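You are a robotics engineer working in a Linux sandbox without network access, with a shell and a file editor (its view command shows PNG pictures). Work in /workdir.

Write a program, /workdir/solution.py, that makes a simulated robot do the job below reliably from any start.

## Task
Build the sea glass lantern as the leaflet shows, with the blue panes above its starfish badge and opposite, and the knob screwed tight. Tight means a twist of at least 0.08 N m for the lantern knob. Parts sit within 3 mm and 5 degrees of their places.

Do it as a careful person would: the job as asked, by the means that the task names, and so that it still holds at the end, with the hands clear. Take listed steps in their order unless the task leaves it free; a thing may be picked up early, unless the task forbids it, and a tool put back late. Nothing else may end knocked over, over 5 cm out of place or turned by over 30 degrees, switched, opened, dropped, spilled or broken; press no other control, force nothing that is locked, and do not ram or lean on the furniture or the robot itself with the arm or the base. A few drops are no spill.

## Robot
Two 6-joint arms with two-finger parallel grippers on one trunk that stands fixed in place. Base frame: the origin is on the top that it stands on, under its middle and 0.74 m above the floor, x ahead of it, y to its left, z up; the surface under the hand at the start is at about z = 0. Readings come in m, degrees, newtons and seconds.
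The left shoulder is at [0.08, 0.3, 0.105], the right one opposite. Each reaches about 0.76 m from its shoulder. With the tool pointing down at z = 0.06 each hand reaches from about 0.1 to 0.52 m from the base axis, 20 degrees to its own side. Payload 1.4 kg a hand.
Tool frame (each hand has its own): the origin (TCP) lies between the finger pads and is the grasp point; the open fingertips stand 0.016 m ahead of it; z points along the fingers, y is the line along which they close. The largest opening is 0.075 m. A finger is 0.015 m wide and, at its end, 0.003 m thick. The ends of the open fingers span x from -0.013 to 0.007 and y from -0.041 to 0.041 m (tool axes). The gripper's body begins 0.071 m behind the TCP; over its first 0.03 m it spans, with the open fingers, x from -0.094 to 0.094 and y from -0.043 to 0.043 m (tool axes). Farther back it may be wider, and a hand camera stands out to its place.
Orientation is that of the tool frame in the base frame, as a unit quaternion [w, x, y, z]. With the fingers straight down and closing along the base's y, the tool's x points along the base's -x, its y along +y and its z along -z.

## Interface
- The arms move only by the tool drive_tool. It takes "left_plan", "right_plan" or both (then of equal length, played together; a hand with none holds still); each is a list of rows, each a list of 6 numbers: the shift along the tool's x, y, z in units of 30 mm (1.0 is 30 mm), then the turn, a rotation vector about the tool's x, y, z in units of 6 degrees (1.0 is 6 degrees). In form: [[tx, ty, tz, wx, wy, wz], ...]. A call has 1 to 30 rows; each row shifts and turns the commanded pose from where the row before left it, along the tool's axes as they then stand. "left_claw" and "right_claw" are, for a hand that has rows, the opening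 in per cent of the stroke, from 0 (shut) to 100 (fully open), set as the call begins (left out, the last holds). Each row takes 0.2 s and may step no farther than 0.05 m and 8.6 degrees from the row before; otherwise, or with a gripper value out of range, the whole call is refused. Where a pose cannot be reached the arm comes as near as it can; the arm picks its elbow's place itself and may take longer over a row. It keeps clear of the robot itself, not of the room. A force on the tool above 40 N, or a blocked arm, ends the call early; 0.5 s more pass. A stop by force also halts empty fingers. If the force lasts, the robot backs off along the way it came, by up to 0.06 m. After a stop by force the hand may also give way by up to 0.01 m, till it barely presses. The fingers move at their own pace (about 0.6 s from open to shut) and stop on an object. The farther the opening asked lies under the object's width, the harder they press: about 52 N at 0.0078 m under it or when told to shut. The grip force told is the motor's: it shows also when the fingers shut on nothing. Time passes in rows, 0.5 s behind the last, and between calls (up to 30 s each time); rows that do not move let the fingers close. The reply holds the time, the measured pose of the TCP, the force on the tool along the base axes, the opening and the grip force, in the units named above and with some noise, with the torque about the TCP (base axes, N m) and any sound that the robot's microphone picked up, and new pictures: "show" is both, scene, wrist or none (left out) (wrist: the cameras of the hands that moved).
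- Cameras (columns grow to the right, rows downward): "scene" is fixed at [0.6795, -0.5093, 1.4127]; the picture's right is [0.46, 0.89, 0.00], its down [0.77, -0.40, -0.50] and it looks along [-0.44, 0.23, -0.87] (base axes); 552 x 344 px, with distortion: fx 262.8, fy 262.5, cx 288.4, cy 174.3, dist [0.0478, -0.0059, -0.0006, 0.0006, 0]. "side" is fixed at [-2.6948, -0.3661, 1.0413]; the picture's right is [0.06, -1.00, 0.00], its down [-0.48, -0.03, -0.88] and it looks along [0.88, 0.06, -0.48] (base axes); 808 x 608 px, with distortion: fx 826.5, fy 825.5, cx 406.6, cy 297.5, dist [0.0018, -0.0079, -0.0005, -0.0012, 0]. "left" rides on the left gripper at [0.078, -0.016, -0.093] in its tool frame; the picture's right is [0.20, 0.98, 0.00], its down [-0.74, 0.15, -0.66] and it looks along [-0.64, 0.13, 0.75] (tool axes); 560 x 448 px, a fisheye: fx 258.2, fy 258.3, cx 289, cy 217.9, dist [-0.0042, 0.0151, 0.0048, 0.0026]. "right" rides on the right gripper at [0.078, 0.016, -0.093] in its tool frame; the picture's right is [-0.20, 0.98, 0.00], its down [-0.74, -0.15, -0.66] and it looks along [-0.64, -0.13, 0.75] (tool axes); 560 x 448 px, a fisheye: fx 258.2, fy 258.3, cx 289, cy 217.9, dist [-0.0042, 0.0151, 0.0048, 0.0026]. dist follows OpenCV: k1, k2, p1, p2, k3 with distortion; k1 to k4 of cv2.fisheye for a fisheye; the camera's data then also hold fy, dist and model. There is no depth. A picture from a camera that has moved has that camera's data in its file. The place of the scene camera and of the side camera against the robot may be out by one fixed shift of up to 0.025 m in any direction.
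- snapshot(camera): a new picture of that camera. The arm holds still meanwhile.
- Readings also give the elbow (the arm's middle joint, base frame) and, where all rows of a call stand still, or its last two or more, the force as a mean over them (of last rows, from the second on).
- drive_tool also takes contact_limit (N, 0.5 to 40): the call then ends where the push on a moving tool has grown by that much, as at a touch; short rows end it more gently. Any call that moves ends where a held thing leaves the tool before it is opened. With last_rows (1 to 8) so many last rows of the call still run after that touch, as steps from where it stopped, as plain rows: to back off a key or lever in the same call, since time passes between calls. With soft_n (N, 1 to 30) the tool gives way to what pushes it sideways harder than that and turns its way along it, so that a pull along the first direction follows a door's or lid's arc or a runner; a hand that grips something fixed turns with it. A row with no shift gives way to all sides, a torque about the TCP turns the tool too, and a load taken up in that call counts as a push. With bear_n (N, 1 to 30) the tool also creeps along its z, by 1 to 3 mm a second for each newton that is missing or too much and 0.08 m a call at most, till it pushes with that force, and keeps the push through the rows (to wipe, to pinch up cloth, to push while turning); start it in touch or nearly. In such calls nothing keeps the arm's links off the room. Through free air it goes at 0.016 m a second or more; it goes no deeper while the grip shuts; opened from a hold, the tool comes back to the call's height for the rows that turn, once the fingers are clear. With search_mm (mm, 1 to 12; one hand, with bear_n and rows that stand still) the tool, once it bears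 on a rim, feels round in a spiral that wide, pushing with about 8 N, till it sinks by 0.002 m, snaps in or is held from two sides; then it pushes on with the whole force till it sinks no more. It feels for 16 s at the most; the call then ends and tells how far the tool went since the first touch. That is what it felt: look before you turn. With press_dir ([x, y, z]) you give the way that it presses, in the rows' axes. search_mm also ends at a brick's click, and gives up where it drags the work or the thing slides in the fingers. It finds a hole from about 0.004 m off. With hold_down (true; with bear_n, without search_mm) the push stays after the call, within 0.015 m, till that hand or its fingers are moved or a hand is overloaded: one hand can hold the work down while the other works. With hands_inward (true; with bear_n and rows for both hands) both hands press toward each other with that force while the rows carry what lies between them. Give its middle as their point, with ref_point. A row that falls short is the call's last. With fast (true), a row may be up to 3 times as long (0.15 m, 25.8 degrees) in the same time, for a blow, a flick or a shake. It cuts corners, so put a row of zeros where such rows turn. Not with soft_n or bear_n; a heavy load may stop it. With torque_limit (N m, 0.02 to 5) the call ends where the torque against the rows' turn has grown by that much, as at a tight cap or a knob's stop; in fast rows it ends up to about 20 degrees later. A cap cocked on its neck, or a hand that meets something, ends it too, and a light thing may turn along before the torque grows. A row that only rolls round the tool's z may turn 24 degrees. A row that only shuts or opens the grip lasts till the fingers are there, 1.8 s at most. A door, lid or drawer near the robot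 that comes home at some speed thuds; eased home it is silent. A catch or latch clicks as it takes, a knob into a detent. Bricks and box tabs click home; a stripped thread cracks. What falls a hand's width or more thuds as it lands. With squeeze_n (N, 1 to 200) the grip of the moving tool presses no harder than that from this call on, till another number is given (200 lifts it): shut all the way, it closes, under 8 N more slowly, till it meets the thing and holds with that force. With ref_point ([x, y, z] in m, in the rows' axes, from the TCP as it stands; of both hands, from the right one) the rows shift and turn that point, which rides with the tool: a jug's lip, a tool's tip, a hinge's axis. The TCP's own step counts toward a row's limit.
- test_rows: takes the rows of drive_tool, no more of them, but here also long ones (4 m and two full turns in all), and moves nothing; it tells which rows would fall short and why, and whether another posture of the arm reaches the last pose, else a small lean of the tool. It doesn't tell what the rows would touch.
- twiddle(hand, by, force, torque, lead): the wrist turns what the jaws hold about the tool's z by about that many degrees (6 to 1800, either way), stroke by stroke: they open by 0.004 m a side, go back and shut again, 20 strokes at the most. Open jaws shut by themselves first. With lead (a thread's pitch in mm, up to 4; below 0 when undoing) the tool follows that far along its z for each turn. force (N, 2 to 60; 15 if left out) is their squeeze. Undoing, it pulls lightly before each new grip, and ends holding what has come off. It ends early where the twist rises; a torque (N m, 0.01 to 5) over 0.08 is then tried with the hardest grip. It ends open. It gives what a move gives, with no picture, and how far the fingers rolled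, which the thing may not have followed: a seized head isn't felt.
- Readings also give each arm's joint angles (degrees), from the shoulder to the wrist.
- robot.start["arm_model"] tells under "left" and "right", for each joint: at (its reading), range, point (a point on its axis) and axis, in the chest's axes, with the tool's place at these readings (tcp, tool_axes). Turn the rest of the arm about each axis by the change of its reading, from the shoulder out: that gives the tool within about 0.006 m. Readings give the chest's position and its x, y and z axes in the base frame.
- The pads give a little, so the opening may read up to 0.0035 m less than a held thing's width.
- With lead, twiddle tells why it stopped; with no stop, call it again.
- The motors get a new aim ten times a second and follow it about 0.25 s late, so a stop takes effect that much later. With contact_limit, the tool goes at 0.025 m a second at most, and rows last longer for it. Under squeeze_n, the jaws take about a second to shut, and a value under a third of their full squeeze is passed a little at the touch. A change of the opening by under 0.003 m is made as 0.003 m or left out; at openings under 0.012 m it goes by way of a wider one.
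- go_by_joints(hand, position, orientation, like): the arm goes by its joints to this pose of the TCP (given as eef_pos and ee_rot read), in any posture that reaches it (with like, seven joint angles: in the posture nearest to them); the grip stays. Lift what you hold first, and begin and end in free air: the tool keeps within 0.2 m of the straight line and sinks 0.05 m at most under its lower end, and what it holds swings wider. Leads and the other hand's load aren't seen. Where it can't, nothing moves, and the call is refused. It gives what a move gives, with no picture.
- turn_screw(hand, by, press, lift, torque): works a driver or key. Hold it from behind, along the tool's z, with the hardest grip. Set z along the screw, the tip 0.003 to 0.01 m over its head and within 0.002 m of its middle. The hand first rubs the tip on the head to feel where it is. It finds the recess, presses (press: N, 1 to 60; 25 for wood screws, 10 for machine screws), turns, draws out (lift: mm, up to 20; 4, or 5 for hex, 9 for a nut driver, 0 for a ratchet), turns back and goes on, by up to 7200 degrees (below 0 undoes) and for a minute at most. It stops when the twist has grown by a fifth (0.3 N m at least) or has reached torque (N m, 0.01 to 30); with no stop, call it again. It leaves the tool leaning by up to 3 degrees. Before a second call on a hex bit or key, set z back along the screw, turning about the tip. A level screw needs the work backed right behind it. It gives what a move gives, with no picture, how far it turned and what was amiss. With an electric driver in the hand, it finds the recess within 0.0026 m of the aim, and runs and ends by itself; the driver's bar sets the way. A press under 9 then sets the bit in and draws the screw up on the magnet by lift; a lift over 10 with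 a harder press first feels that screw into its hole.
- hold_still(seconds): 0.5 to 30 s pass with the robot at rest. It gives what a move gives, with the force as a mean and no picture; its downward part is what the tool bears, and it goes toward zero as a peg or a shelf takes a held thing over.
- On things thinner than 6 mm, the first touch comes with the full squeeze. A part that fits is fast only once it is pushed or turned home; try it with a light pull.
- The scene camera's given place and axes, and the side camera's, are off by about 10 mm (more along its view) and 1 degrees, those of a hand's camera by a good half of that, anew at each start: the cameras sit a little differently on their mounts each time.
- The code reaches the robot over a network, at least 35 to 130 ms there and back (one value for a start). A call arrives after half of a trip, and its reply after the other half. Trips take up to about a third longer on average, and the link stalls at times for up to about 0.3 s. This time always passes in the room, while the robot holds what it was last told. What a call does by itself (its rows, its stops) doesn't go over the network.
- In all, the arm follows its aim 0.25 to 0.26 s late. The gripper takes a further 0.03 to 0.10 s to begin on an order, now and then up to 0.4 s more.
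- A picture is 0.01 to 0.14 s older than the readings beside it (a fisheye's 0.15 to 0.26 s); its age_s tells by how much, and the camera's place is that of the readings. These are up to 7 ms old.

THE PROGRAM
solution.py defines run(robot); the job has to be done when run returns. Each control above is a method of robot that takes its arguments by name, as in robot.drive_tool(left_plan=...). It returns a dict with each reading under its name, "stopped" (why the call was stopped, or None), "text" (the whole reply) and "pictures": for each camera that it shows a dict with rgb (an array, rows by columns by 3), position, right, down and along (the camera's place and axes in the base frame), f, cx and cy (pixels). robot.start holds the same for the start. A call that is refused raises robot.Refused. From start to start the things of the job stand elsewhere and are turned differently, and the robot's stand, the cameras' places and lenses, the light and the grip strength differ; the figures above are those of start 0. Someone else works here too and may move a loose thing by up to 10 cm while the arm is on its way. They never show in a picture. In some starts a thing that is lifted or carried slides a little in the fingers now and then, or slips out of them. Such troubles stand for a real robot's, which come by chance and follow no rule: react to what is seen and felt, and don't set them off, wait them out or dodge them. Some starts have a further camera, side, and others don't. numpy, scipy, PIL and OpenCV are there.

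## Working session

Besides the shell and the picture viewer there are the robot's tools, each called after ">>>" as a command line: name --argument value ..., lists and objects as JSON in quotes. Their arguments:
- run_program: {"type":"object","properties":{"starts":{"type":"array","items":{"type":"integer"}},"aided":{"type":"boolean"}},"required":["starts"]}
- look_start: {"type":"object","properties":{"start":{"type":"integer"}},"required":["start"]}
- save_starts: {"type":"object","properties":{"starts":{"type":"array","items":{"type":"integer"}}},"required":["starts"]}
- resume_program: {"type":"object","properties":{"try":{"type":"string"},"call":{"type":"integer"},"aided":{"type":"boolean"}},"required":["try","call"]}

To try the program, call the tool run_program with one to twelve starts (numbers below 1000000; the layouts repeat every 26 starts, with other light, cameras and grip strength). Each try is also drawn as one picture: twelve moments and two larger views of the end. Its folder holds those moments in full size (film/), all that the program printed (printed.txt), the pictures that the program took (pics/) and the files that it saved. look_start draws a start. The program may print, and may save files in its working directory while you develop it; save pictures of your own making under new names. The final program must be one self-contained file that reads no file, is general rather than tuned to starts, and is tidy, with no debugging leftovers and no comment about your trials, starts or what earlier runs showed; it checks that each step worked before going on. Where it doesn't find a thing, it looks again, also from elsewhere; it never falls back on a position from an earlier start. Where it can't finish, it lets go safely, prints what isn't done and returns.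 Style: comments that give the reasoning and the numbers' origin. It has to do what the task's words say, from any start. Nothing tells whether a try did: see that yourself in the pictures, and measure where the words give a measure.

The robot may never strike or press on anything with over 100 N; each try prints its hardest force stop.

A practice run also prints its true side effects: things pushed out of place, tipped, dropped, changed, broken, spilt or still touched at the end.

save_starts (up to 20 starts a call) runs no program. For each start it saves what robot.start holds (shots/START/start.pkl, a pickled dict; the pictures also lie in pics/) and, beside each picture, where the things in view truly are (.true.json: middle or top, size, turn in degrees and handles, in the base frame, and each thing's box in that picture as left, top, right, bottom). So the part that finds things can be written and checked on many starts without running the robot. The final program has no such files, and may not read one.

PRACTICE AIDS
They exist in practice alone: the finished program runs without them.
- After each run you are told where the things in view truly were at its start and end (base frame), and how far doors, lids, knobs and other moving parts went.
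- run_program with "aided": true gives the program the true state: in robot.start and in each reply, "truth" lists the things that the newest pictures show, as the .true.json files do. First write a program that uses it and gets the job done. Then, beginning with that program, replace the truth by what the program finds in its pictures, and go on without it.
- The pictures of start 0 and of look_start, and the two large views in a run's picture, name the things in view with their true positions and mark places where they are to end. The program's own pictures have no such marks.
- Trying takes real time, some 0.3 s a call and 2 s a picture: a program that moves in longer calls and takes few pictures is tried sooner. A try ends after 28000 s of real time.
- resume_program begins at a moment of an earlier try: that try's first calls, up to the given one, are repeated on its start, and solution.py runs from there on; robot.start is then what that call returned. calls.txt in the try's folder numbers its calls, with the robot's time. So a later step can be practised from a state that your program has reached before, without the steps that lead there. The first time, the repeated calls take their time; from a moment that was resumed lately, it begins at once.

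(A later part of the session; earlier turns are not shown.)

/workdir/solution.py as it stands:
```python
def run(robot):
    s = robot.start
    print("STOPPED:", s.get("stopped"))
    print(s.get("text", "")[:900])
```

>>> resume_program --try "047_start1162" --call 449

```text
start 1162: the program ran to its end; ended at 1064 s after 0 calls; force stops 0; side effects: lantern knob is still touched; picture: runs/049_start1162/film.png
truly, at the start (base frame, m): lantern post middle [0.587, -0.454, 0.069], turned -45.0 degrees; lantern post middle [0.626, -0.414, 0.069], turned -45.0 degrees; lantern post middle [0.666, -0.375, 0.069], turned -45.0 degrees; lantern post middle [0.706, -0.335, 0.069], turned -45.0 degrees; blue mosaic pane middle [0.253, 0.117, 0.055], turned -45.0 degrees; green mosaic pane middle [0.134, -0.001, 0.055], turned -45.0 degrees; green mosaic pane middle [0.214, 0.078, 0.055], turned -45.0 degrees; blue mosaic pane middle [0.174, 0.038, 0.055], turned -45.0 degrees; brass candle holder middle [0.175, -0.097, 0.019], turned 68.0 degrees; battery candle middle [0.26, -0.115, 0.037], turned -45.0 degrees; lantern top frame middle [0.319, -0.004, 0.013], turned -45.0 degrees; lantern roof middle [0.576, -0.265, 0.039], turned -45.0 degrees; lantern knob middle [0.431, -0.334, 0.024], turned -22.0 degrees; lantern base middle [0.398, -0.175, 0.019], turned -45.0 degrees; lantern post board middle [0.578, -0.327, 0.012], turned -45.0 degrees; lantern pane board middle [0.246, 0.006, 0.011], turned -45.0 degrees
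truly, at the end (base frame, m): lantern post middle [0.33, -0.173, 0.075], turned 45.0 degrees; lantern post middle [0.397, -0.242, 0.075], turned 44.0 degrees; lantern post middle [0.399, -0.106, 0.075], turned 45.0 degrees; lantern post middle [0.466, -0.175, 0.075], turned 45.0 degrees; blue mosaic pane middle [0.364, -0.208, 0.079], turned 134.0 degrees; green mosaic pane middle [0.432, -0.209, 0.079], turned -136.0 degrees; green mosaic pane middle [0.365, -0.14, 0.079], turned -136.0 degrees; blue mosaic pane middle [0.433, -0.141, 0.079], turned 134.0 degrees; brass candle holder middle [0.398, -0.174, 0.043], turned -8.0 degrees; battery candle middle [0.398, -0.173, 0.065], turned -159.0 degrees; lantern top frame middle [0.398, -0.174, 0.132], turned -48.0 degrees; lantern roof middle [0.399, -0.174, 0.16], turned -49.0 degrees; lantern knob middle [0.399, -0.174, 0.197], turned -10.0 degrees; lantern base middle [0.398, -0.175, 0.019], turned -45.0 degrees; lantern leaflet middle [0.619, -0.005, 0.133], turned -46.0 degrees; lantern pane board middle [0.246, 0.006, 0.011], turned -45.0 degrees
STOPPED: None
time: 1063.6
left_eef_pos: [0.3086, 0.2965, 0.1299]
left_ee_rot: [0.004, -0.005, 1.0, -0.004]
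left_ft_force: [0.2, -0.9, -0.1]
left_mean force: [-0.32, 0.18, 0.21]
left_torque: [-0.02, -0.01, 0.02]
left_grip_width: 0.0749
left_gripper_force: 0.1
left_joint angles: [0.3, 4.0, 0.0, 99.2, 76.3, 89.5, 0.9]
left_elbow: [0.099, 0.3001, 0.3679]
right_eef_pos: [0.398, -0.1751, 0.2058]
right_ee_rot: [0.256, -0.07, 0.964, 0.006]
right_ft_force: [0.3, -1.3, 5.5]
right_mean force: [-1.67, -1.53, 2.95]
right_torque: [0.16, 0.03, 0.55]
right_grip_width: 0.0271
right_gripper_force: 26.3
right_joint angles: [22.7, 4.4, 0.0, 83.5, 63.5, 98.3, 12.2]
right_elbow: [0.0969, -0.2839, 0.3679]
right joints allow a turn about the tool's z of: [100.0, -140.0]
chest position: [0.0, 0.0, 0.1051]
chest axes: [[1.0, 0.0, 0.0001], [0.0, 1.0, 0.0], [-0.0001, 0.0, 1.0]]
```

```bash
cd /workdir; cat runs/048_start1162/printed.txt | tail -8; cat src/f_chain.py; cat src/j_plan.py
```

```text
right_grip_width: 0.0419
right_gripper_force: 0.1
right_joint angles: [22.6, 4.4, 0.0, 83.4, 63.5, 98.2, 11.9]
right_elbow: [0.0971, -0.2841, 0.3681]
right hand out of reach, approached as far as the arm can: row 1 (row 1: the arm can't take that pose from this posture; short by 0.0 m and 3.0 degrees)
right joints allow a turn about the tool's z of: [110.0, -130.0]
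chest position: [0.0, 0.0, 0.1051]
chest axes: [[1.0, 0.0, 0.0], [0.0, 1.0,


# ----------------------------------------------------------------------------------------------
# The arm's chain. "Read" joint angles are the motors'; "true" ones include the arm's faults.
# ----------------------------------------------------------------------------------------------

def reading_pose(reply, hand):
    w, x, y, z = reply[hand + "_ee_rot"]
    return pose(reply[hand + "_eef_pos"], Rotation.from_quat([x, y, z, w]).as_matrix())


class Chain:
    def __init__(self, start, hand):
        model, chest = start["arm_model"][hand], np.array(start["chest position"])
        self.hand = hand
        self.used = [k for k, (low, high) in enumerate(model["range"]) if high > low]
        self.zero, self.limits, axes, points = (np.array(model[key], float)[self.used]
                                                for key in ("at", "range", "axis", "point"))
        self.axes, self.points = unit(axes), points + chest
        self.tool = pose(model["tcp"] + chest,
                         Rotation.from_matrix(np.transpose(model["tool_axes"])).as_matrix())
        self.screws = np.zeros((6, 4, 4))
        self.screws[:, :3, :3] = np.cross(np.eye(3), self.axes[:, None])
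        self.screws[:, :3, 3] = np.cross(self.points, self.axes)

    def links(self, q, mount=np.eye(4)):
        """For joint angles (..., 6): the tool's pose, and each joint's point and axis."""
        a = ((q - self.zero) * DEG)[..., None, None]
        T = np.eye(4) + np.sin(a) * self.screws + (1 - np.cos(a)) * (self.screws @ self.screws)
        T[..., 0, :, :] = mount @ T[..., 0, :, :]
        for k in range(1, 6):
            T[..., k, :, :] = T[..., k - 1, :, :] @ T[..., k, :, :]
        points = (T[..., :3, :3] @ self.points[..., None])[..., 0] + T[..., :3, 3]
        return T[..., 5, :, :] @ self.tool, points, (T[..., :3, :3] @ self.axes[..., None])[..., 0]

    def jacobian(self, q, mount=np.eye(4)):
        """The tool's pose, and its shift and turn along the table's axes per degree."""
        T, points, axes = self.links(q, mount)
        J = np.concatenate([np.cross(axes, T[..., None, :3, 3] - points), axes], -1)
        return T, np.swapaxes(J, -1, -2) * DEG

    def solve(self, targets, q, mount=np.eye(4), limits=None):
        """Joint angles for a stack of poses, from a first guess, and which poses were reached."""
        low, high = (self.limits if limits is None else limits).T
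        q = np.broadcast_to(q, (len(targets), 6)).copy()
        scale = np.array([1, 1, 1, 0.2, 0.2, 0.2])      # a turn counts by the hand's length
        active = np.arange(len(q))
        for _ in range(25):
            T, J = self.jacobian(q[active], mount)
            turn = targets[active, :3, :3] @ np.swapaxes(T[:, :3, :3], 1, 2)
            miss = np.c_[targets[active, :3, 3] - T[:, :3, 3], rotvec(turn)] * scale
            far = np.abs(miss).max(1) > 0.02 * MM
            active, miss, J = active[far], miss[far], J[far] * scale[:, None]
            if not len(active):
                break
            Jt = np.swapaxes(J, 1, 2)
            step = np.linalg.solve(Jt @ J + 1e-9 * np.eye(6), Jt @ miss[..., None])[..., 0]
            step *= 25 / np.maximum(np.abs(step).max(1, keepdims=True), 25)
            q[active] = np.clip(q[active] + step, low, high)
        return q, ~np.isin(np.arange(len(q)), active)

    def read(self, reply):
        """The joint angles, sharpened by the tool's pose, which is told with finer digits."""
        q = np.array(reply[self.hand + "_joint angles"])[self.used]
        T, J = self.jacobian(q)
        told = reading_pose(reply, self.hand)
        miss = np.r_[told[:3, 3] - T[:3, 3], rotvec(told[:3, :3] @ T[:3, :3].T)]
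        W = np.linalg.inv(spread(0.1, 0.05))
        return q + np.linalg.solve(J.T @ W @ J + np.eye(6) / 0.05 ** 2, J.T @ W @ miss)


class Tool:
    """The tool's true frame. Its unknowns: the twist of the arm's mount; for each joint an offset,
    a scale error and a sag under gravity; and a rest that changes as the joints move (play)."""
    PLAY = np.array([0.1, 0.1, 0.12, 0.15, 0.15, 0.15])     # degrees

    def __init__(self, belief, chain, q):
        self.belief, self.chain, self.q = belief, chain, q
        self.mount, self.faults = np.eye(4), np.zeros(24)
        self.foot = pose(chain.points[0])
        # Together these give the 2 to 6 degrees by which the robot's readings are said to err.
        sigma = np.r_[[1.8] * 6, [0.3] * 6, 0, 0.1, 0.12, 0.4, 0.4, 0, self.PLAY]
        self.slot = belief.add(self, block_diag(spread(3, 0.7), np.diag(sigma ** 2)))
        self.known = None

    def nudge(self, step):
        self.mount = self.mount @ self.foot @ from_twist(step[:6]) @ inv(self.foot)
        self.faults = self.faults + step[6:]
        self.known = None

    def terms(self, q):
        """What each of a joint's four faults is multiplied with: (..., 4, 6)."""
        T, points, axes = self.chain.links(q)
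        # Rough masses: 1 kg at the elbow, 0.6 kg at the wrist, 1.1 kg in the hand.
        masses = [(1.0, points[..., 2, :], 2), (0.6, points[..., 3, :], 3),
                  (1.1, apply(T, (-0.044, 0, -0.12)), 6)]
        torque = sum(9.8 * m * np.cross(axes, at[..., None, :] - points)[..., 2] * (np.arange(6) < n)
                     for m, at, n in masses)
        one = np.ones_like(torque)
        return np.stack([one, (q - self.chain.zero) * DEG, -torque, one], -2)

    def bend(self, q):
        """True minus read joint angles."""
        return (self.terms(q) * self.faults.reshape(4, 6)).sum(-2)

    def stand_at(self, q):
        """The joints now read q. The play is forgotten over some 15 degrees of travel."""
        keep = np.exp(-np.abs(q - self.q) / 15 - np.abs(q - self.q).max() / 60)
        play = slice(self.slot.stop - 6, self.slot.stop)
        P = self.belief.cov
        P[play, :] *= keep[:, None]
        P[:, play] *= keep
        P[play, play] += np.diag((1 - keep ** 2) * self.PLAY ** 2)
        self.faults[-6:] *= keep
        self.q, self.known = q, None

    def pose_at(self, q):
        return self.chain.links(q + self.bend(q), self.mount)[0]

    def pose(self):
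        if self.known is None:
            self.known = self.pose_at(self.q)
        return self.known

    def gain(self):
        T, J = self.chain.jacobian(self.q + self.bend(self.q), self.mount)
        J = block_diag(T[:3, :3].T, T[:3, :3].T) @ J
        H = np.zeros((6, len(self.belief.cov)))
        H[:, self.slot] = np.hstack([adjoint(inv(T) @ self.mount @ self.foot)]
                                    + [J * term for term in self.terms(self.q)])
        return H


# ----------------------------------------------------------------------------------------------
# Planning. The arm does not keep clear of the room by itself.
# ----------------------------------------------------------------------------------------------

def thin(points, cell):
    return points[np.unique(np.floor(points / cell), axis=0, return_index=True)[1]]


@lru_cache(None)
def hand_probe(opening):
    """Balls (x, y, z, radius) in the tool's axes that cover the hand; coarser far from the tips."""
    shape = hand_shape(opening)
    points = np.vstack([shape.corners, shape.points, shape.skin[0]])
    zones = ((-20, 20, 5, 0), (-62.5, -20, 11, 2), (-200, -62.5, 20, 7))
    balls = []
    for low, high, cell, radius in zones:
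        own = thin(points[(points[:, 2] >= low * MM) & (points[:, 2] < high * MM)], cell * MM)
        balls.append(np.c_[own, np.full(len(own), radius * MM)])
    # The camera is a cube of 36 mm on a bracket, and looks toward the fingers.
    cube = np.array(np.meshgrid(*[(-12, 0, 12)] * 3)).reshape(3, -1).T
    cube = apply(spin(11.5) @ spin(-41, EY), cube) + (86, 18, -102)
    camera = np.vstack([np.c_[cube, np.full(len(cube), 11)], (55, 10, -100, 22), (25, 5, -92, 20)])
    return np.vstack(balls + [camera * MM])


class Planner:
    def __init__(self, world, start):
        self.world, self.chain, self.tool = world, world.chain, world.tool
        # Room is left for corrections, and the elbow stays off its stretch (at 14 degrees).
        self.limits = self.chain.limits + (2.5, -2.5)
        self.limits[2, 0] = 24
        self.limits[4] = 15, 165        # at 0 and 180 the wrist loses a freedom
        # The robot's own parts, in mm, rounded up. The mast has a round foot, and leans back.
        mast = Shape()
        mast.drum((53, 0), (53, 50), (35, 110))
        mast.solid([(x - 0.27 * (z - 100), y, z) for x in (-25, 25) for y in (-25, 25) for z in (100, 700)])
        other = Shape()
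        other.block((-115, 115), (-65, 65), (-260, 25))
        # The arm's own foot is a plate with the first motor on it, and the shoulder above that.
        foot = Shape()
        foot.solid([(40 * x, y * wide, z) for x, y in CORNERS for wide, z in ((100, 0), (100, 20), (40, 70))])
        foot.drum((55, 60), (55, 150))
        self.fixed = [(mast.finish(), shift(-0.015)), (other.finish(), reading_pose(start, "left")),
                      (foot.finish(), shift(*self.chain.points[0, :2]))]
        random = np.random.default_rng(0)
        self.resorts = self.solve(np.array([
            self.stance(*random.uniform((-60, 0.18, 0.17, 10, -30), (90, 0.42, 0.33, 60, 30)))
            for _ in range(300)]))
        self.resorts = self.resorts[0][self.resorts[1]]

    def stance(self, azimuth, reach, height, tilt, roll):
        """A tool pose about the arm's first axis, with the fingers leaning outward by tilt."""
        return shift(*self.chain.points[0, :2]) @ spin(azimuth) @ shift(reach, 0, height) \
            @ spin(180 - tilt, EY) @ spin(roll)

    def solve(self, targets, guess=None, leeway=0.0):
        """The joint readings that put the true tool at each pose, and which poses it reaches."""
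        if guess is None:
            guess = np.tile([0.0, 25, 80, 50, 90, 0], (len(targets), 1))
            away = apply(targets, (-0.044, 0, -0.17)) - self.chain.points[0]
            guess[:, 0] = np.arctan2(away[:, 1], away[:, 0]) / DEG
        q, reached = self.chain.solve(targets, guess, self.tool.mount, self.limits + (-8, 8))
        q = q - self.tool.bend(q - self.tool.bend(q))
        return q, reached & (self.spare(q) > -leeway)

    def nearest(self, target, q):
        """The joint readings near q for a pose; at a joint's limit the tool leans instead."""
        low, high = (self.limits + (-2, 2)).T
        weights = np.repeat([1, 0.02], 3)
        for _ in range(3):
            T, J = self.chain.jacobian(q + self.tool.bend(q), self.tool.mount)
            miss = np.r_[target[:3, 3] - T[:3, 3], rotvec(target[:3, :3] @ T[:3, :3].T)]
            q = q + lsq_linear(J * weights[:, None] / MM, miss * weights / MM, (low - q, high - q), "bvls").x
        return q

    def lever(self, q, spot):
        """Where a spot of the tool is, and how it moves for each degree of the three large joints."""
        T, J = self.chain.jacobian(q + self.tool.bend(q), self.tool.mount)
        return apply(T, spot), J[:3, :3] + np.cross(J[3:, :3].T, T[:3, :3] @ spot).T

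    def raised(self, q, spot, height):
        """The joint angles that lift a spot of the tool with the wrist left as it is, by a height
        or as far as the elbow allows."""
        goal = self.lever(q, spot)[0]
        for _ in range(8):
            goal = goal + height / 8 * EZ
            point, J = self.lever(q, spot)
            higher = q + np.r_[np.linalg.solve(J, goal - point), 0, 0, 0]
            if higher[2] < self.limits[2, 0] - 4:
                break
            q = higher
        return q

    def spare(self, q):
        """How far the joints are from their limits, in degrees."""
        return np.minimum(q - self.limits[:, 0], self.limits[:, 1] - q).min(-1)

    def obstacles(self, ignore=()):
        return self.fixed + [(thing.shape, thing.pose()) for thing in self.world.things
                             if thing.parent is not self.world.hand and thing not in ignore]

    def clearance(self, q, opening, obstacles, load=None):
        """For each row of q, how far the arm stays from the table and the obstacles, up to
        30 mm. The load is a shape with its pose in the hand."""
        T, joints, _ = self.chain.links(q + self.tool.bend(q), self.tool.mount)
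        balls = hand_probe(round(opening / MM))
        if load is not None:
            points = apply(load[1], load[0].cloud)
            balls = np.vstack([balls, np.c_[points, np.zeros(len(points))]])
        # The wrist's two motors and the forearm.
        links = [joints[:, 4]] + [joints[:, 3] + s * (joints[:, 2] - joints[:, 3])
                                  for s in np.linspace(0, 1, 6)]
        points = np.concatenate([apply(T, balls[:, :3]), np.stack(links, 1)], 1).astype(np.float32)
        radii = np.r_[balls[:, 3], [0.05] * len(links)].astype(np.float32)
        lows = points[..., 2] - radii
        room = np.minimum(lows.min(1), 30 * MM)
        # The hand may meet its own upper arm, which the robot keeps some 60 mm clear.
        own, upper = points[:, :len(balls)] - joints[:, None, 1], joints[:, 2] - joints[:, 1]
        share = np.clip(own @ upper[..., None] / (upper ** 2).sum(1)[:, None, None], 0, 1)
        apart = np.linalg.norm(own - share * upper[:, None], axis=2) - balls[:, 3]
        room = np.minimum(room, apart.min(1) - 60 * MM)
        for shape, place in obstacles:
            corners = apply(place, shape.corners)
            rows, columns = np.nonzero(lows < corners[:, 2].max() + 30 * MM)
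            own = apply(inv(place).astype(np.float32), points[rows, columns])
            box = np.maximum(shape.low - own, own - shape.high).max(1) - radii[columns]
            near = box < room[rows]
            if near.any():
                gap = np.maximum(shape.distance(own[near]) - radii[columns[near]], box[near])
                np.minimum.at(room, rows[near], gap)
        return room

    def vantages(self, thing, opening, load=None):
        """Two postures from which the camera has a thing's place in sight, from different sides.
        That place lies ahead of the hand, where the fingers hide nothing."""
        middle = apply(thing.pose(), thing.shape.middle)
        back = 70 * MM + thing.shape.radius
        poses = np.array([shift(*middle) @ spin(azimuth) @ spin(180 - tilt, EY) @ shift(-0.02, 0, -far)
                          for azimuth in range(0, 360, 20) for tilt in (0, 15, 30, 45, 60)
                          for far in (back, back + 0.05)])
        q, reached = self.solve(poses)
        q = q[reached]
        q = q[self.clearance(q, opening, self.obstacles(), load) > 20 * MM]
        if not len(q):
            return []
        eyes = (self.tool.pose_at(q) @ self.world.camera.local)[:, :3, 3]
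        points = apply(thing.pose(), thing.shape.cloud[::len(thing.shape.cloud) // 40 + 1])
        others = [(shape, inv(T)) for shape, T in self.obstacles([thing, *self.world.riders(thing)])]
        hidden = [np.any([shape.hides(apply(T, eye), apply(T, points), -2 * MM) for shape, T in others], 0)
                  for eye in eyes]
        rays = middle - eyes
        worth = (1.05 - np.mean(hidden, -1)) / np.linalg.norm(rays, axis=1) * (1 - unit(rays)[:, 2])
        first = worth.argmax()
        apart = np.linalg.norm(unit(rays) - unit(rays[first]), axis=1)
        return [q[first], q[(worth * np.minimum(apart, 0.6)).argmax()]]

    def line(self, a, b, degrees=2.0):
        return np.linspace(a, b, int(np.abs(b - a).max() / degrees) + 2)

    def path(self, start, goal, opening, load=None, margin=15 * MM):
        """Joint angles to go through, along straight lines in joint space; None if none is free.
        Near its ends a way needs only as much room as the ends have themselves."""
        obstacles = self.obstacles()
        ends = np.array([start, goal])
        tips = self.tool.pose_at(ends)[:, :3, 3]
        at_ends = self.clearance(ends, opening, obstacles, load)

        def free(a, b):
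            way = self.line(a, b)
            far = np.linalg.norm(self.tool.pose_at(way)[:, None, :3, 3] - tips, axis=2)
            need = np.minimum((at_ends - 0.5 * MM + 0.1 * far).min(1), margin)
            return all((self.clearance(way[part], opening, obstacles, load) >= need[part]).all()
                       for part in (slice(2, None, 4), slice(None)) if len(way[part]))

        if free(start, goal):
            return [goal]
        # Otherwise by way of poses above the ends, or of the resorts high over the table.
        above = np.array([shift(z=up) @ T @ spin(lean, EY) @ shift(z=-back)
                          for T in self.tool.pose_at(ends) for up in (0.02, 0.05, 0.09, 0.14)
                          for lean in (0, -15, -30) for back in (0, 0.04)])
        above, reached = self.solve(above)
        nodes = np.vstack([above[reached], self.resorts])
        nodes = nodes[self.clearance(nodes, opening, obstacles, load) > 0.6 * margin]
        nodes = np.vstack([ends, nodes])
        weights = np.array([1, 1, 1, 0.7, 0.6, 0.4])
        lengths = np.linalg.norm((nodes[:, None] - nodes) * weights, axis=2) + 8
        lengths[0, 1] = lengths[1, 0] = 0
        passed = set()
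        for _ in range(250):
            before = dijkstra(lengths, indices=0, return_predecessors=True)[1]
            if before[1] < 0:
                break
            route = [1]
            while route[0]:
                route.insert(0, before[route[0]])
            for a, b in zip(route, route[1:]):
                if (a, b) not in passed and not free(nodes[a], nodes[b]):
                    lengths[a, b] = lengths[b, a] = 0
                    break
                passed.add((a, b))
            else:
                return list(nodes[route[1:]])
        return None
```

```bash
cd /workdir; cat > exp/probe.py <<'E'
def run(robot):
    s = robot.start
    print("STOPPED:", s.get("stopped"))
    print("\n".join(l for l in s.get("text", "").split("\n") if not l.startswith(("left_", "chest"))))
E
cp exp/probe.py solution.py; cat src/m_grip.py src/n_move.py
```

```text
# ----------------------------------------------------------------------------------------------
# Ways to hold each part, places to put it, and the choice among them.
# ----------------------------------------------------------------------------------------------

def grip(tilt, lowest, across=0.0):
    """The hand in a part's axes: closing along y round y = across, leaning by tilt, with the
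    fingers' lowest point at a height (mm)."""
    T = spin(180 - tilt, EY)
    tips = apply(T, MM * np.array([(7, 0, 16), (-13, 0, 16)]))
    return shift(-apply(T, (0, 0, 6 * MM))[0], across * MM, lowest * MM - tips[:, 2].min()) @ T


def turning_grips(height, most=165):
    """Grips for a part that is not upright: the fingers' ends close on its axis, at a height."""
    return [(shift(z=height * MM) @ spin(180 - tilt, EY) @ shift(2 * MM, 0, -10 * MM), 1)
            for tilt in range(-most, most + 1, 15)]


def tight_grips(heights, backs):
    """Grips for a part that has fallen into a tight spot: anywhere along it, and less deep."""
    return [(T @ shift(z=-back * MM), abs(height - np.mean(heights)) / 25 + back / 2)
            for height in heights for T, _ in turning_grips(height) for back in backs]


class Handling:
    """grips: (hand in the part's axes, cost); `turning` ones serve only to lay it down anew.
    width: of the part between the pads; gap: how much wider they open; squeeze (N); lift: how far
    it must go straight up to be free; play: how exactly it must meet its seat; tight: further
    grips, for which the fingers open less."""

    def __init__(self, shape, grips, turning, width, gap, squeeze, lift, play, tight=None):
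        balls = hand_probe(round(width) + 4)
        rows = [(T, cost, k < len(grips)) for k, (T, cost) in enumerate(grips + turning)
                if (shape.distance(apply(T, balls[:, :3])) > balls[:, 3] / 2).all()]
        self.grips, self.costs, self.final = map(np.array, zip(*rows))
        self.width, self.open, self.squeeze = width * MM, (width + gap) * MM, squeeze
        self.lift, self.play = lift * MM, play * MM
        self.tight = tight and Handling(shape, [], tight, width, 12, squeeze, lift, play)


# The widths and heights follow from the parts' shapes, and the lifts clear their racks. Grips
# that lean less, or lie nearer to where a part is pushed, cost less: it turns less in the pads.
HOLDER = Handling(holder_shape(), [(grip(tilt, low), abs(tilt) / 10 + (low - 8) / 2)
                                   for tilt in range(-30, 41, 10) for low in (8, 12)],
                  turning_grips(11), width=50, gap=18, squeeze=25, lift=15, play=0.6,
                  tight=tight_grips((11, 17), (0, 3)))
CANDLE = Handling(candle_shape(), [(grip(tilt, 23), abs(tilt) / 10) for tilt in range(-50, 61, 10)],
                  turning_grips(24), width=38, gap=26, squeeze=20, lift=15, play=0.7,
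                  tight=tight_grips((10, 21, 32), (0, 3)))
# The arm cannot hold the hand upright at the height of the posts' tops, so it leans.
POST = Handling(post_shape(), [(grip(tilt, low), tilt / 25 + low / 15)
                               for tilt in range(30, 72, 2) for low in (96, 86, 76, 66, 56)]
                + [(T, 12) for T, _ in turning_grips(75, 60)],
                turning_grips(60, 120), width=18, gap=24, squeeze=200, lift=24, play=0.5,
                tight=tight_grips((10, 35, 60, 85, 105), (0, 6)))
PANE = Handling(pane_shape("glass"), [(grip(tilt, low), abs(tilt) / 30 + (70 - low) / 30)
                                      for tilt in range(-50, 66, 5) for low in range(70, 39, -5)],
                [], width=4, gap=18, squeeze=40, lift=22, play=0.7)
FRAME = Handling(frame_shape(), [(grip(tilt, 1.5, PITCH * side), abs(tilt) / 15)
                                 for tilt in range(-30, 46, 5) for side in (-1, 1)],
                 [], width=24, gap=20, squeeze=50, lift=15, play=0.7)
ROOF = Handling(roof_shape(), [(grip(tilt, 36), abs(tilt) / 15) for tilt in range(-30, 56, 5)],
                [], width=35.8, gap=26, squeeze=40, lift=15, play=0.7)
KNOB = Handling(knob_shape(), [(grip(tilt, 9), abs(tilt - 35) / 15) for tilt in range(20, 66, 5)],
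                turning_grips(19), width=27.5, gap=26, squeeze=20, lift=15, play=0.6,
                tight=tight_grips((16, 22), (0, 3, 5)))


class Seat:
    """A part's pose in a frame (a thing; None: the table). In mm above that: entry, where it meets
    what guides it; clear, where it can touch nothing; drop, from where it may be left to fall."""

    def __init__(self, frame, local, entry=0.0, clear=0.0, drop=0.0):
        self.frame, self.local = frame, local
        self.entry, self.clear, self.drop = entry * MM, max(entry, clear) * MM, drop * MM

    def origin(self):
        return np.eye(4) if self.frame is None else self.frame.pose()

    def pose(self, x=0.0, y=0.0, z=0.0):
        return self.origin() @ shift(x, y, z) @ self.local

    def miss(self, thing, spot=(0, 0, 0)):
        """How far off a spot of a thing is, along the frame's axes."""
        return apply(inv(self.origin()) @ thing.pose(), spot) - apply(self.local, spot)

    def skew(self, thing):
        """By how many degrees a thing is turned out of the seat, as far as that shows."""
        R, period = (inv(self.pose()) @ thing.pose())[:3, :3], thing.shape.period
        return max(angle_between(R[:, 2], EZ), abs(wrap(heading(R[:, 0]), period)) if period else 0)

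    def holds(self, thing):
        """Within the task's 3 mm and 5 degrees. It cannot truly lie too deep, but a rounded rim
        makes it seem so."""
        miss = self.miss(thing, thing.shape.middle)
        miss[2] *= 1 if miss[2] > 0 else 0.3
        return np.linalg.norm(miss) < 2.8 * MM and self.skew(thing) < 5


def turns_of(shape):
    return np.array([spin(a) for a in np.arange(0, 360, shape.period or 15)])


def rate_grips(planner, thing, T, handling, grips, leeway, rise, more=0.0, drop=0.0):
    """The cost of each (turn, grip) for a part at pose T that also has to be carried straight up
    by `rise`, and by some `more` where it may lean; and the height, up to `drop`, at which the
    hand would let go. The leeway is in degrees at a joint's limit, and half as many mm."""
    hands = (T @ turns_of(thing.shape)[:, None] @ grips).reshape(-1, 4, 4)
    obstacles = planner.obstacles([thing])
    cost, let_go = np.full(len(hands), np.inf), np.zeros(len(hands))
    # The fingers have to point downward and close about level.
    left = np.flatnonzero((hands[:, 2, 2] < -0.2) & (np.abs(hands[:, 2, 1]) < 0.45))
    top, room, cramped = np.zeros((len(hands), 6)), np.zeros(len(hands)), np.zeros(len(hands))
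    if len(left):
        top[left], reached = planner.solve(shift(z=rise) @ hands[left], None, leeway)
        # Near its stretch the elbow opens by a degree for each millimetre.
        left = left[reached & (top[left, 2] > planner.limits[2, 0] - leeway + more / MM)]
        room[left] = planner.clearance(top[left], handling.width, obstacles)
        left = left[room[left] > (1 - leeway / 2) * MM]
    if len(left):       # the open hand should be able to come and go along its fingers
        q, reached = planner.solve(shift(z=drop + 10 * MM) @ hands[left] @ shift(z=-30 * MM), top[left])
        cramped[left] = ~reached | (planner.clearance(q, handling.open, obstacles) < 3 * MM)
    for height in np.arange(0, drop + MM, 10 * MM):
        if not len(left):
            break
        q, reached = planner.solve(shift(z=height) @ hands[left], top[left], leeway)
        gap = np.min([room[left]] + [planner.clearance(q, opening, obstacles)
                                     for opening in (handling.width, handling.open)], 0)
        spare = np.minimum(planner.spare(q), planner.spare(top[left]))
        # The arm's faults, some 5 degrees and 5 mm, should fit twice into what is spare. With the
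        # elbow bent less than 55 degrees the arm overshoots small steps by millimetres.
        own = 0.06 * np.maximum(10 - spare, 0) ** 2 + 0.06 * np.maximum(11 - gap / MM, 0) ** 2 \
            + 0.008 * np.maximum(55 - top[left, 2], 0) ** 2 + 0.15 * height / MM \
            + 0.002 * np.abs(q[:, 4:] - (90, 0)).sum(1) + 15 * np.abs(hands[left, 2, 1]) + 8 * cramped[left]
        better = reached & (gap > (1 - leeway / 2) * MM) & (own < cost[left])
        cost[left[better]], let_go[left[better]] = own[better], height
        left = left[~(reached & (gap > 4 * MM))]
    return cost.reshape(-1, len(grips)), let_go.reshape(-1, len(grips))


def rate_seat(planner, thing, seat, handling, grips, leeway=0.0):
    return rate_grips(planner, thing, seat.pose(), handling, grips, leeway,
                      seat.entry + 2 * MM, seat.clear - seat.entry + 2 * MM, seat.drop)


# ----------------------------------------------------------------------------------------------
# Picking up and putting in. Nothing is forced: the soft wrist would let a pushed part turn in the
# pads, so each part is lined up by sight, and its progress downward tells whether it goes in.
# ----------------------------------------------------------------------------------------------

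# Where a part is tried if it does not go in, in steps of 2.5 times its play.
PROBES = np.array([(0, 0), (0, 0), (1, 0), (-1, 0), (0, 1), (0, -1), (1, 1), (-1, -1), (1, -1), (-1, 1)])


class Mover:
    def __init__(self, world, arm):
        self.world, self.arm, self.planner = world, arm, arm.planner

    def aside(self, hand, opening):
        """The roomiest straight way for the open hand, from this pose out into free air: poses
        7.5 mm apart, the last one's joint angles, and the least room on the way."""
        planner, best, choice = self.planner, -np.inf, None
        obstacles = planner.obstacles()
        back, distances = -hand[:3, 2], 7.5 * MM * np.arange(1, 15)
        for k, way in enumerate((back, unit(back + EZ), EZ, unit(back + unit(back * (1, 1, 0))))):
            poses = np.array([shift(*way * distance) @ hand for distance in distances])
            q, reached = planner.solve(poses)
            room = np.where(reached, planner.clearance(q, opening, obstacles), -1)
            least = np.minimum.accumulate(room)
            worth = np.minimum(least, 5 * MM) + 0.3 * np.minimum(room, 20 * MM) \
                - 0.02 * np.abs(distances - 45 * MM) - 0.2 * MM * k
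            end = 3 + worth[3:].argmax()
            if worth[end] > best:
                best, choice = worth[end], (poses[:end + 1], q[end], least[end])
        return choice

    def confirm(self, thing, least):
        self.arm.look(*self.world.carriers(thing) or [thing])      # a rack moves with its board
        if thing.fit.seen > 8 and thing.fit.match < least:
            raise Trouble(f"the {thing.name} is not where it was")

    def centre(self, hand):
        """Makes up for what friction has left of a move to this pose of the hand."""
        pads = apply(self.world.tool.pose(), 6 * MM * EZ)      # their middle is ahead of the TCP
        miss = apply(hand, 6 * MM * EZ) - pads
        debug("grip miss", miss / MM)
        if np.linalg.norm(miss) > 8 * MM:
            raise Trouble("something is in the hand's way")
        if np.abs(miss).max() > 1.5 * MM:
            self.arm.nudge(pads, miss, rest=1)

    def reach(self, thing, handling, hold, least=0.75):
        """Brings the open fingers round a thing, with two looks on the way."""
        arm = self.arm
        arm.travel(self.aside(thing.pose() @ hold, handling.open)[1], handling.open, rest=3, show="wrist")
        self.confirm(thing, least)
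        way, _, room = self.aside(thing.pose() @ hold, handling.open)
        if room < 0:
            raise Trouble(f"no room for the fingers at the {thing.name}")
        arm.slide(way[2], rest=3, show="wrist")
        self.confirm(thing, least)
        arm.slide(thing.pose() @ hold, 6 * MM, rest=2)
        self.centre(thing.pose() @ hold)

    def clasp(self, thing, handling, squeeze):
        self.arm.shut(squeeze)
        # The pads give, so the opening reads up to 3.5 mm under the width.
        if not max(handling.width - 5 * MM, handling.width / 2) < self.arm.opening < handling.width + 3 * MM:
            raise Trouble(f"the fingers did not close on the {thing.name}")

    def pick(self, thing, handling, hold, lift, least):
        arm, world = self.arm, self.world
        self.reach(thing, handling, hold, least)
        self.clasp(thing, handling, handling.squeeze)
        world.jostle(thing.parent)
        askew = spin(wrap(heading(hold[:3, 1]), 90))     # the pads turn it square with themselves
        thing.turn(askew)
        thing.hand_over(world.hand)
        arm.held, arm.grasp = thing, arm.opening
        thing.loosen(in_pads(thing, (0.6, 2, 0.6), (2, 0.5, 2)))
        try:
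            arm.slide(shift(z=lift) @ world.tool.pose(), 6 * MM, rest=3, show="wrist", touching=True)
        except Trouble:     # it may still be in its rack, which must not be dragged along
            arm.held = None
            thing.hand_over(None)
            raise
        # Once free, it lies midway between the pads, and flat faces lie flush with them.
        loose = 0.3 if thing.shape.period else 50
        thing.confine(world.hand, inv(hold) @ askew, in_pads(thing, (50, 0.2, 50), (loose, 50, loose)))
        arm.look()
        debug("in hand", to_twist(hold @ thing.local) / np.repeat([MM, DEG], 3), "opening", arm.opening)

    def hold(self, thing):
        """The hand in the axes of the thing that it holds."""
        return inv(self.world.hand.local @ thing.local)

    def over(self, thing, seat, offset, height):
        """The joint angles that hold the thing this far above where it is clear of its seat. The
        wrist stands as it must at the entry, so only the large joints are left to move."""
        hold = self.hold(thing)
        hand = seat.pose(*offset, seat.entry) @ hold
        q, reached = self.planner.solve(hand[None], leeway=5)
        if not reached[0]:
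            raise Trouble(f"the arm cannot hold the {thing.name} over its place")
        return self.planner.raised(self.planner.nearest(hand, q[0]), inv(hold)[:3, 3],
                                   seat.clear - seat.entry + height)

    def arrive(self, thing, handling, seat):
        """Carries the thing to above its seat, and returns the height at which to let go. The arm
        ends a long move up to 8 mm off. A slide in the fingers calls for a new plan."""
        for _ in range(3):
            cost, let_go = rate_seat(self.planner, thing, seat, handling, self.hold(thing)[None], 4)
            if not np.isfinite(cost.min()):
                raise Trouble(f"the {thing.name} cannot be put in as it is held")
            seat.local, hold = seat.local @ turns_of(thing.shape)[cost.argmin()], self.hold(thing)
            self.arm.travel(self.over(thing, seat, (0, 0), 20 * MM), rest=3, show="wrist")
            self.arm.look(*self.world.carriers(seat.frame))
            debug_miss("arrive", thing, seat)
            if np.abs(to_twist(inv(hold) @ self.hold(thing)) / np.repeat([MM, DEG], 3)).max() < 4:
                break
        group = [] if seat.frame is None else [seat.frame, *self.world.riders(seat.frame)]
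        seen = np.array([member.fit.seen for member in group])
        if seen.sum() > 20 and seen @ [member.fit.match for member in group] < 0.55 * seen.sum():
            raise Trouble(f"the {seat.frame.name} is not where it was")
        return let_go[cost.argmin(), 0]

    def nudge_to(self, thing, seat, spot):
        """Nudges the held thing toward a spot above its seat; returns what is left."""
        foot = thing.pose()[:3, 3]
        self.arm.nudge(foot, seat.pose(*spot)[:3, 3] - foot)
        debug_miss("nudge %.0f" % (spot[2] / MM), thing, seat)
        return seat.miss(thing) - spot

    def line_up(self, thing, handling, seat, offset):
        """Brings the held thing to 2 mm over the entry; False if something is in its way."""
        self.arm.follow([self.over(thing, seat, offset, 7 * MM)], 4 * MM, rest=3, show="wrist",
                        touching=True)
        self.arm.look(*self.world.carriers(seat.frame))
        debug_miss("hover", thing, seat)
        for height in sorted({seat.clear, seat.entry}, reverse=True):
            for count in range(4):
                miss = self.nudge_to(thing, seat, np.r_[offset, height + 2 * MM])
                if np.abs(miss[:2]).max() < handling.play and miss[2] < 1.2 * MM:
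                    break
                if count and miss[2] > 2.5 * MM:
                    return False
        return True

    def lower(self, thing, seat, offset, let_go):
        """Lowers the lined-up thing to the height at which to let go; False if it sticks."""
        for depth in (2 * MM, 6 * MM):
            if depth < seat.entry + 1 * MM:
                miss = self.nudge_to(thing, seat, np.r_[offset, seat.entry - depth])
                if miss[2] > 3 * MM or np.hypot(*miss[:2]) > 4 * MM:
                    return False
        # A long way has a check half way down. At the end the thing is aimed 1 mm too deep.
        way = seat.entry - let_go
        for height in [seat.entry - 25 * MM] * int(way > 40 * MM) + [let_go - 1 * MM]:
            self.arm.slide(seat.pose(z=height) @ self.hold(thing), 4 * MM, rest=3, show="wrist",
                           touching=True)
            self.world.jostle(seat.frame)
            self.arm.look()
            debug_miss("down %.0f" % (height / MM), thing, seat)
            miss = seat.miss(thing)
            if miss[2] - height > np.clip(way / 2, 4 * MM, 10 * MM) + 1 * MM \
                    or seat.entry and (np.hypot(*miss[:2]) > 5 * MM or seat.skew(thing) > 5):
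                return False
        return True

    def draw_out(self, thing, seat):
        self.world.jostle(seat.frame)
        if seat.miss(thing)[2] < seat.clear - 8 * MM:
            self.arm.slide(seat.pose(z=seat.clear + 2 * MM) @ self.hold(thing), 5 * MM, touching=True)

    def put(self, thing, handling, seat, trials=6, goes_in=None):
        """Puts the held thing into its seat, and draws the hand back."""
        let_go = self.arrive(thing, handling, seat)
        try:
            for offset in 2.5 * handling.play * PROBES[:trials]:
                debug("TRIAL", offset / MM)
                if self.line_up(thing, handling, seat, offset) \
                        and (goes_in or self.lower)(thing, seat, offset, let_go):
                    break
                self.draw_out(thing, seat)
            else:
                raise Trouble(f"the {thing.name} does not go in")
        except Trouble:
            if self.arm.held:
                self.draw_out(thing, seat)
                self.arm.follow([self.over(thing, seat, (0, 0), 15 * MM)], 4 * MM, touching=True)
            raise
        self.arm.open(handling.open)
        if seat.entry:
            thing.put(seat.frame, seat.local, slack(thing, 0.8, 0.8))
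        else:
            thing.hand_over(seat.frame)
            thing.loosen(slack(thing, 2, 2))
        self.withdraw()
        self.world.jostle(seat.frame)
        self.arm.look(thing)
        debug_miss("left", thing, seat)

    def withdraw(self):
        self.arm.slide(self.aside(self.world.tool.pose(), self.arm.opening)[0][-1], rest=3, show="wrist")
```

>>> resume_program --try "047_start1167" --call 154

```text
start 1167: the program ran to its end; ended at 368 s after 0 calls; force stops 1, the hardest at 42 N; side effects: lantern base is still touched; lantern post3 is still touched; picture: runs/050_start1167/film.png
truly, at the start (base frame, m): lantern post middle [0.587, -0.454, 0.069], turned -45.0 degrees; lantern post middle [0.626, -0.414, 0.069], turned -45.0 degrees; lantern post middle [0.666, -0.375, 0.069], turned -45.0 degrees; lantern post middle [0.706, -0.335, 0.069], turned -45.0 degrees; blue mosaic pane middle [0.253, 0.117, 0.055], turned -45.0 degrees; green mosaic pane middle [0.134, -0.001, 0.055], turned -45.0 degrees; green mosaic pane middle [0.214, 0.078, 0.055], turned -45.0 degrees; blue mosaic pane middle [0.174, 0.038, 0.055], turned -45.0 degrees; brass candle holder middle [0.209, -0.063, 0.019], turned -45.0 degrees; battery candle middle [0.256, -0.126, 0.037], turned 164.0 degrees; lantern top frame middle [0.319, -0.004, 0.013], turned -45.0 degrees; lantern roof middle [0.576, -0.265, 0.039], turned -45.0 degrees; lantern knob middle [0.455, -0.337, 0.024], turned -7.0 degrees; lantern base middle [0.398, -0.175, 0.019], turned -45.0 degrees; lantern post board middle [0.578, -0.327, 0.012], turned -45.0 degrees; lantern pane board middle [0.246, 0.006, 0.011], turned -45.0 degrees
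truly, at the end (base frame, m): lantern post middle [0.587, -0.454, 0.069], turned -45.0 degrees; lantern post middle [0.627, -0.414, 0.069], turned -45.0 degrees; lantern post middle [0.398, -0.108, 0.1], turned 46.0 degrees; lantern post middle [0.466, -0.174, 0.075], turned 45.0 degrees; blue mosaic pane middle [0.253, 0.117, 0.055], turned -45.0 degrees; green mosaic pane middle [0.134, -0.001, 0.055], turned -45.0 degrees; green mosaic pane middle [0.214, 0.078, 0.055], turned -45.0 degrees; blue mosaic pane middle [0.174, 0.038, 0.055], turned -45.0 degrees; brass candle holder middle [0.397, -0.175, 0.043], turned 82.0 degrees; battery candle middle [0.397, -0.176, 0.065], turned 140.0 degrees; lantern top frame middle [0.319, -0.004, 0.013], turned -45.0 degrees; lantern roof middle [0.576, -0.265, 0.039], turned -45.0 degrees; lantern knob middle [0.455, -0.337, 0.024], turned -7.0 degrees; lantern base middle [0.398, -0.175, 0.019], turned -45.0 degrees; lantern pane board middle [0.246, 0.006, 0.011], turned -45.0 degrees; lantern leaflet middle [0.619, -0.012, 0.133], turned -43.0 degrees
STOPPED: stopped in row 5 (right hand): the force on the tool passed its limit at 42 N (the readings are from after the stop); the commanded pose is now the measured one
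time: 368.2
right_eef_pos: [0.3919, -0.1088, 0.1241]
right_ee_rot: [0.629, -0.295, 0.67, 0.262]
right_ft_force: [-12.2, -12.1, 18.7]
right_torque: [-2.66, 2.72, 0.3]
right_grip_width: 0.0173
right_gripper_force: 58.9
right_joint angles: [18.7, -8.4, 0.0, 157.9, -54.9, 62.4, -3.3]
right_elbow: [0.0421, -0.306, 0.3661]
right joints allow a turn about the tool's z of: [120.0, -110.0]
stops so far: 1, the hardest at 42 N
stopped in row 5 (right hand): the force on the tool passed its limit at 42 N (the readings are from after the stop); the commanded pose is now the measured one
```

View /workdir/runs/050_start1167/film.png

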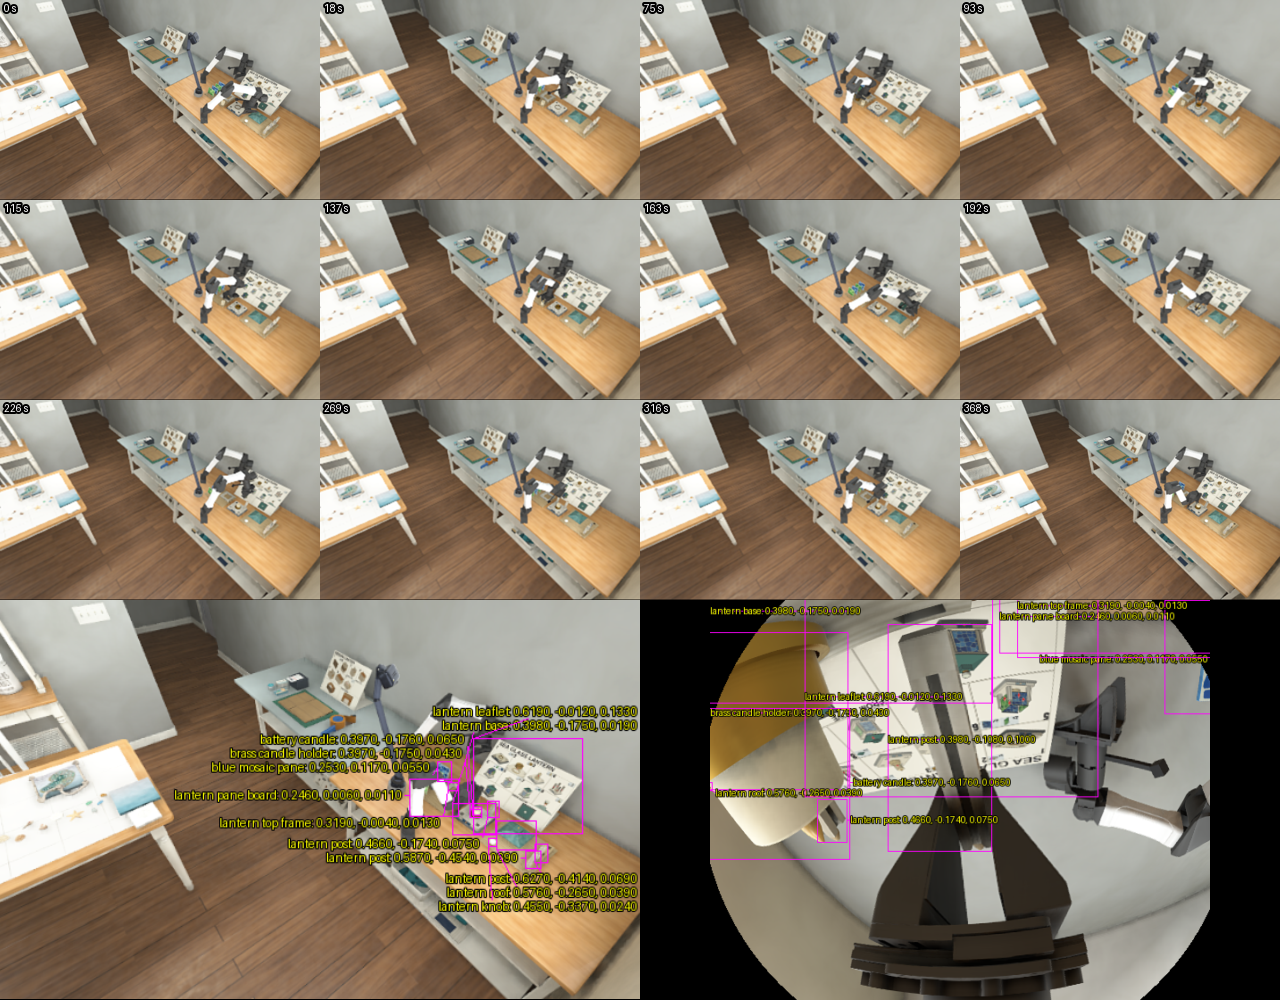

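>>> resume_program --try "047_start1167" --call 157

```text
start 1167: the program ran to its end; ended at 372 s after 0 calls; force stops 2, the hardest at 44 N; side effects: lantern base is still touched; lantern post3 is still touched; picture: runs/051_start1167/film.png
truly, at the start (base frame, m): lantern post middle [0.587, -0.454, 0.069], turned -45.0 degrees; lantern post middle [0.626, -0.414, 0.069], turned -45.0 degrees; lantern post middle [0.666, -0.375, 0.069], turned -45.0 degrees; lantern post middle [0.706, -0.335, 0.069], turned -45.0 degrees; blue mosaic pane middle [0.253, 0.117, 0.055], turned -45.0 degrees; green mosaic pane middle [0.134, -0.001, 0.055], turned -45.0 degrees; green mosaic pane middle [0.214, 0.078, 0.055], turned -45.0 degrees; blue mosaic pane middle [0.174, 0.038, 0.055], turned -45.0 degrees; brass candle holder middle [0.209, -0.063, 0.019], turned -45.0 degrees; battery candle middle [0.256, -0.126, 0.037], turned 164.0 degrees; lantern top frame middle [0.319, -0.004, 0.013], turned -45.0 degrees; lantern roof middle [0.576, -0.265, 0.039], turned -45.0 degrees; lantern knob middle [0.455, -0.337, 0.024], turned -7.0 degrees; lantern base middle [0.398, -0.175, 0.019], turned -45.0 degrees; lantern post board middle [0.578, -0.327, 0.012], turned -45.0 degrees; lantern pane board middle [0.246, 0.006, 0.011], turned -45.0 degrees
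truly, at the end (base frame, m): lantern post middle [0.587, -0.454, 0.069], turned -45.0 degrees; lantern post middle [0.627, -0.414, 0.069], turned -45.0 degrees; lantern post middle [0.397, -0.108, 0.102], turned 45.0 degrees; lantern post middle [0.466, -0.174, 0.075], turned 45.0 degrees; blue mosaic pane middle [0.253, 0.117, 0.055], turned -45.0 degrees; green mosaic pane middle [0.134, -0.001, 0.055], turned -45.0 degrees; green mosaic pane middle [0.214, 0.078, 0.055], turned -45.0 degrees; blue mosaic pane middle [0.174, 0.038, 0.055], turned -45.0 degrees; brass candle holder middle [0.397, -0.175, 0.043], turned 82.0 degrees; battery candle middle [0.397, -0.176, 0.065], turned 140.0 degrees; lantern top frame middle [0.319, -0.004, 0.013], turned -45.0 degrees; lantern roof middle [0.576, -0.265, 0.039], turned -45.0 degrees; lantern knob middle [0.455, -0.337, 0.024], turned -7.0 degrees; lantern base middle [0.398, -0.175, 0.019], turned -45.0 degrees; lantern pane board middle [0.246, 0.006, 0.011], turned -45.0 degrees; lantern leaflet middle [0.619, -0.012, 0.133], turned -43.0 degrees
STOPPED: stopped in row 4 (right hand): the force on the tool passed its limit at 44 N (the readings are from after the stop); the commanded pose is now the measured one
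time: 372.3
right_eef_pos: [0.3908, -0.1096, 0.1259]
right_ee_rot: [0.636, -0.293, 0.664, 0.26]
right_ft_force: [-13.0, -12.8, 19.0]
right_torque: [-2.75, 2.83, 0.3]
right_grip_width: 0.0173
right_gripper_force: 58.9
right_joint angles: [18.7, -8.6, 0.0, 158.7, -56.5, 62.7, -3.2]
right_elbow: [0.0421, -0.306, 0.3661]
right joints allow a turn about the tool's z of: [120.0, -110.0]
stops so far: 2, the hardest at 44 N
stopped in row 4 (right hand): the force on the tool passed its limit at 44 N (the readings are from after the stop); the commanded pose is now the measured one
```

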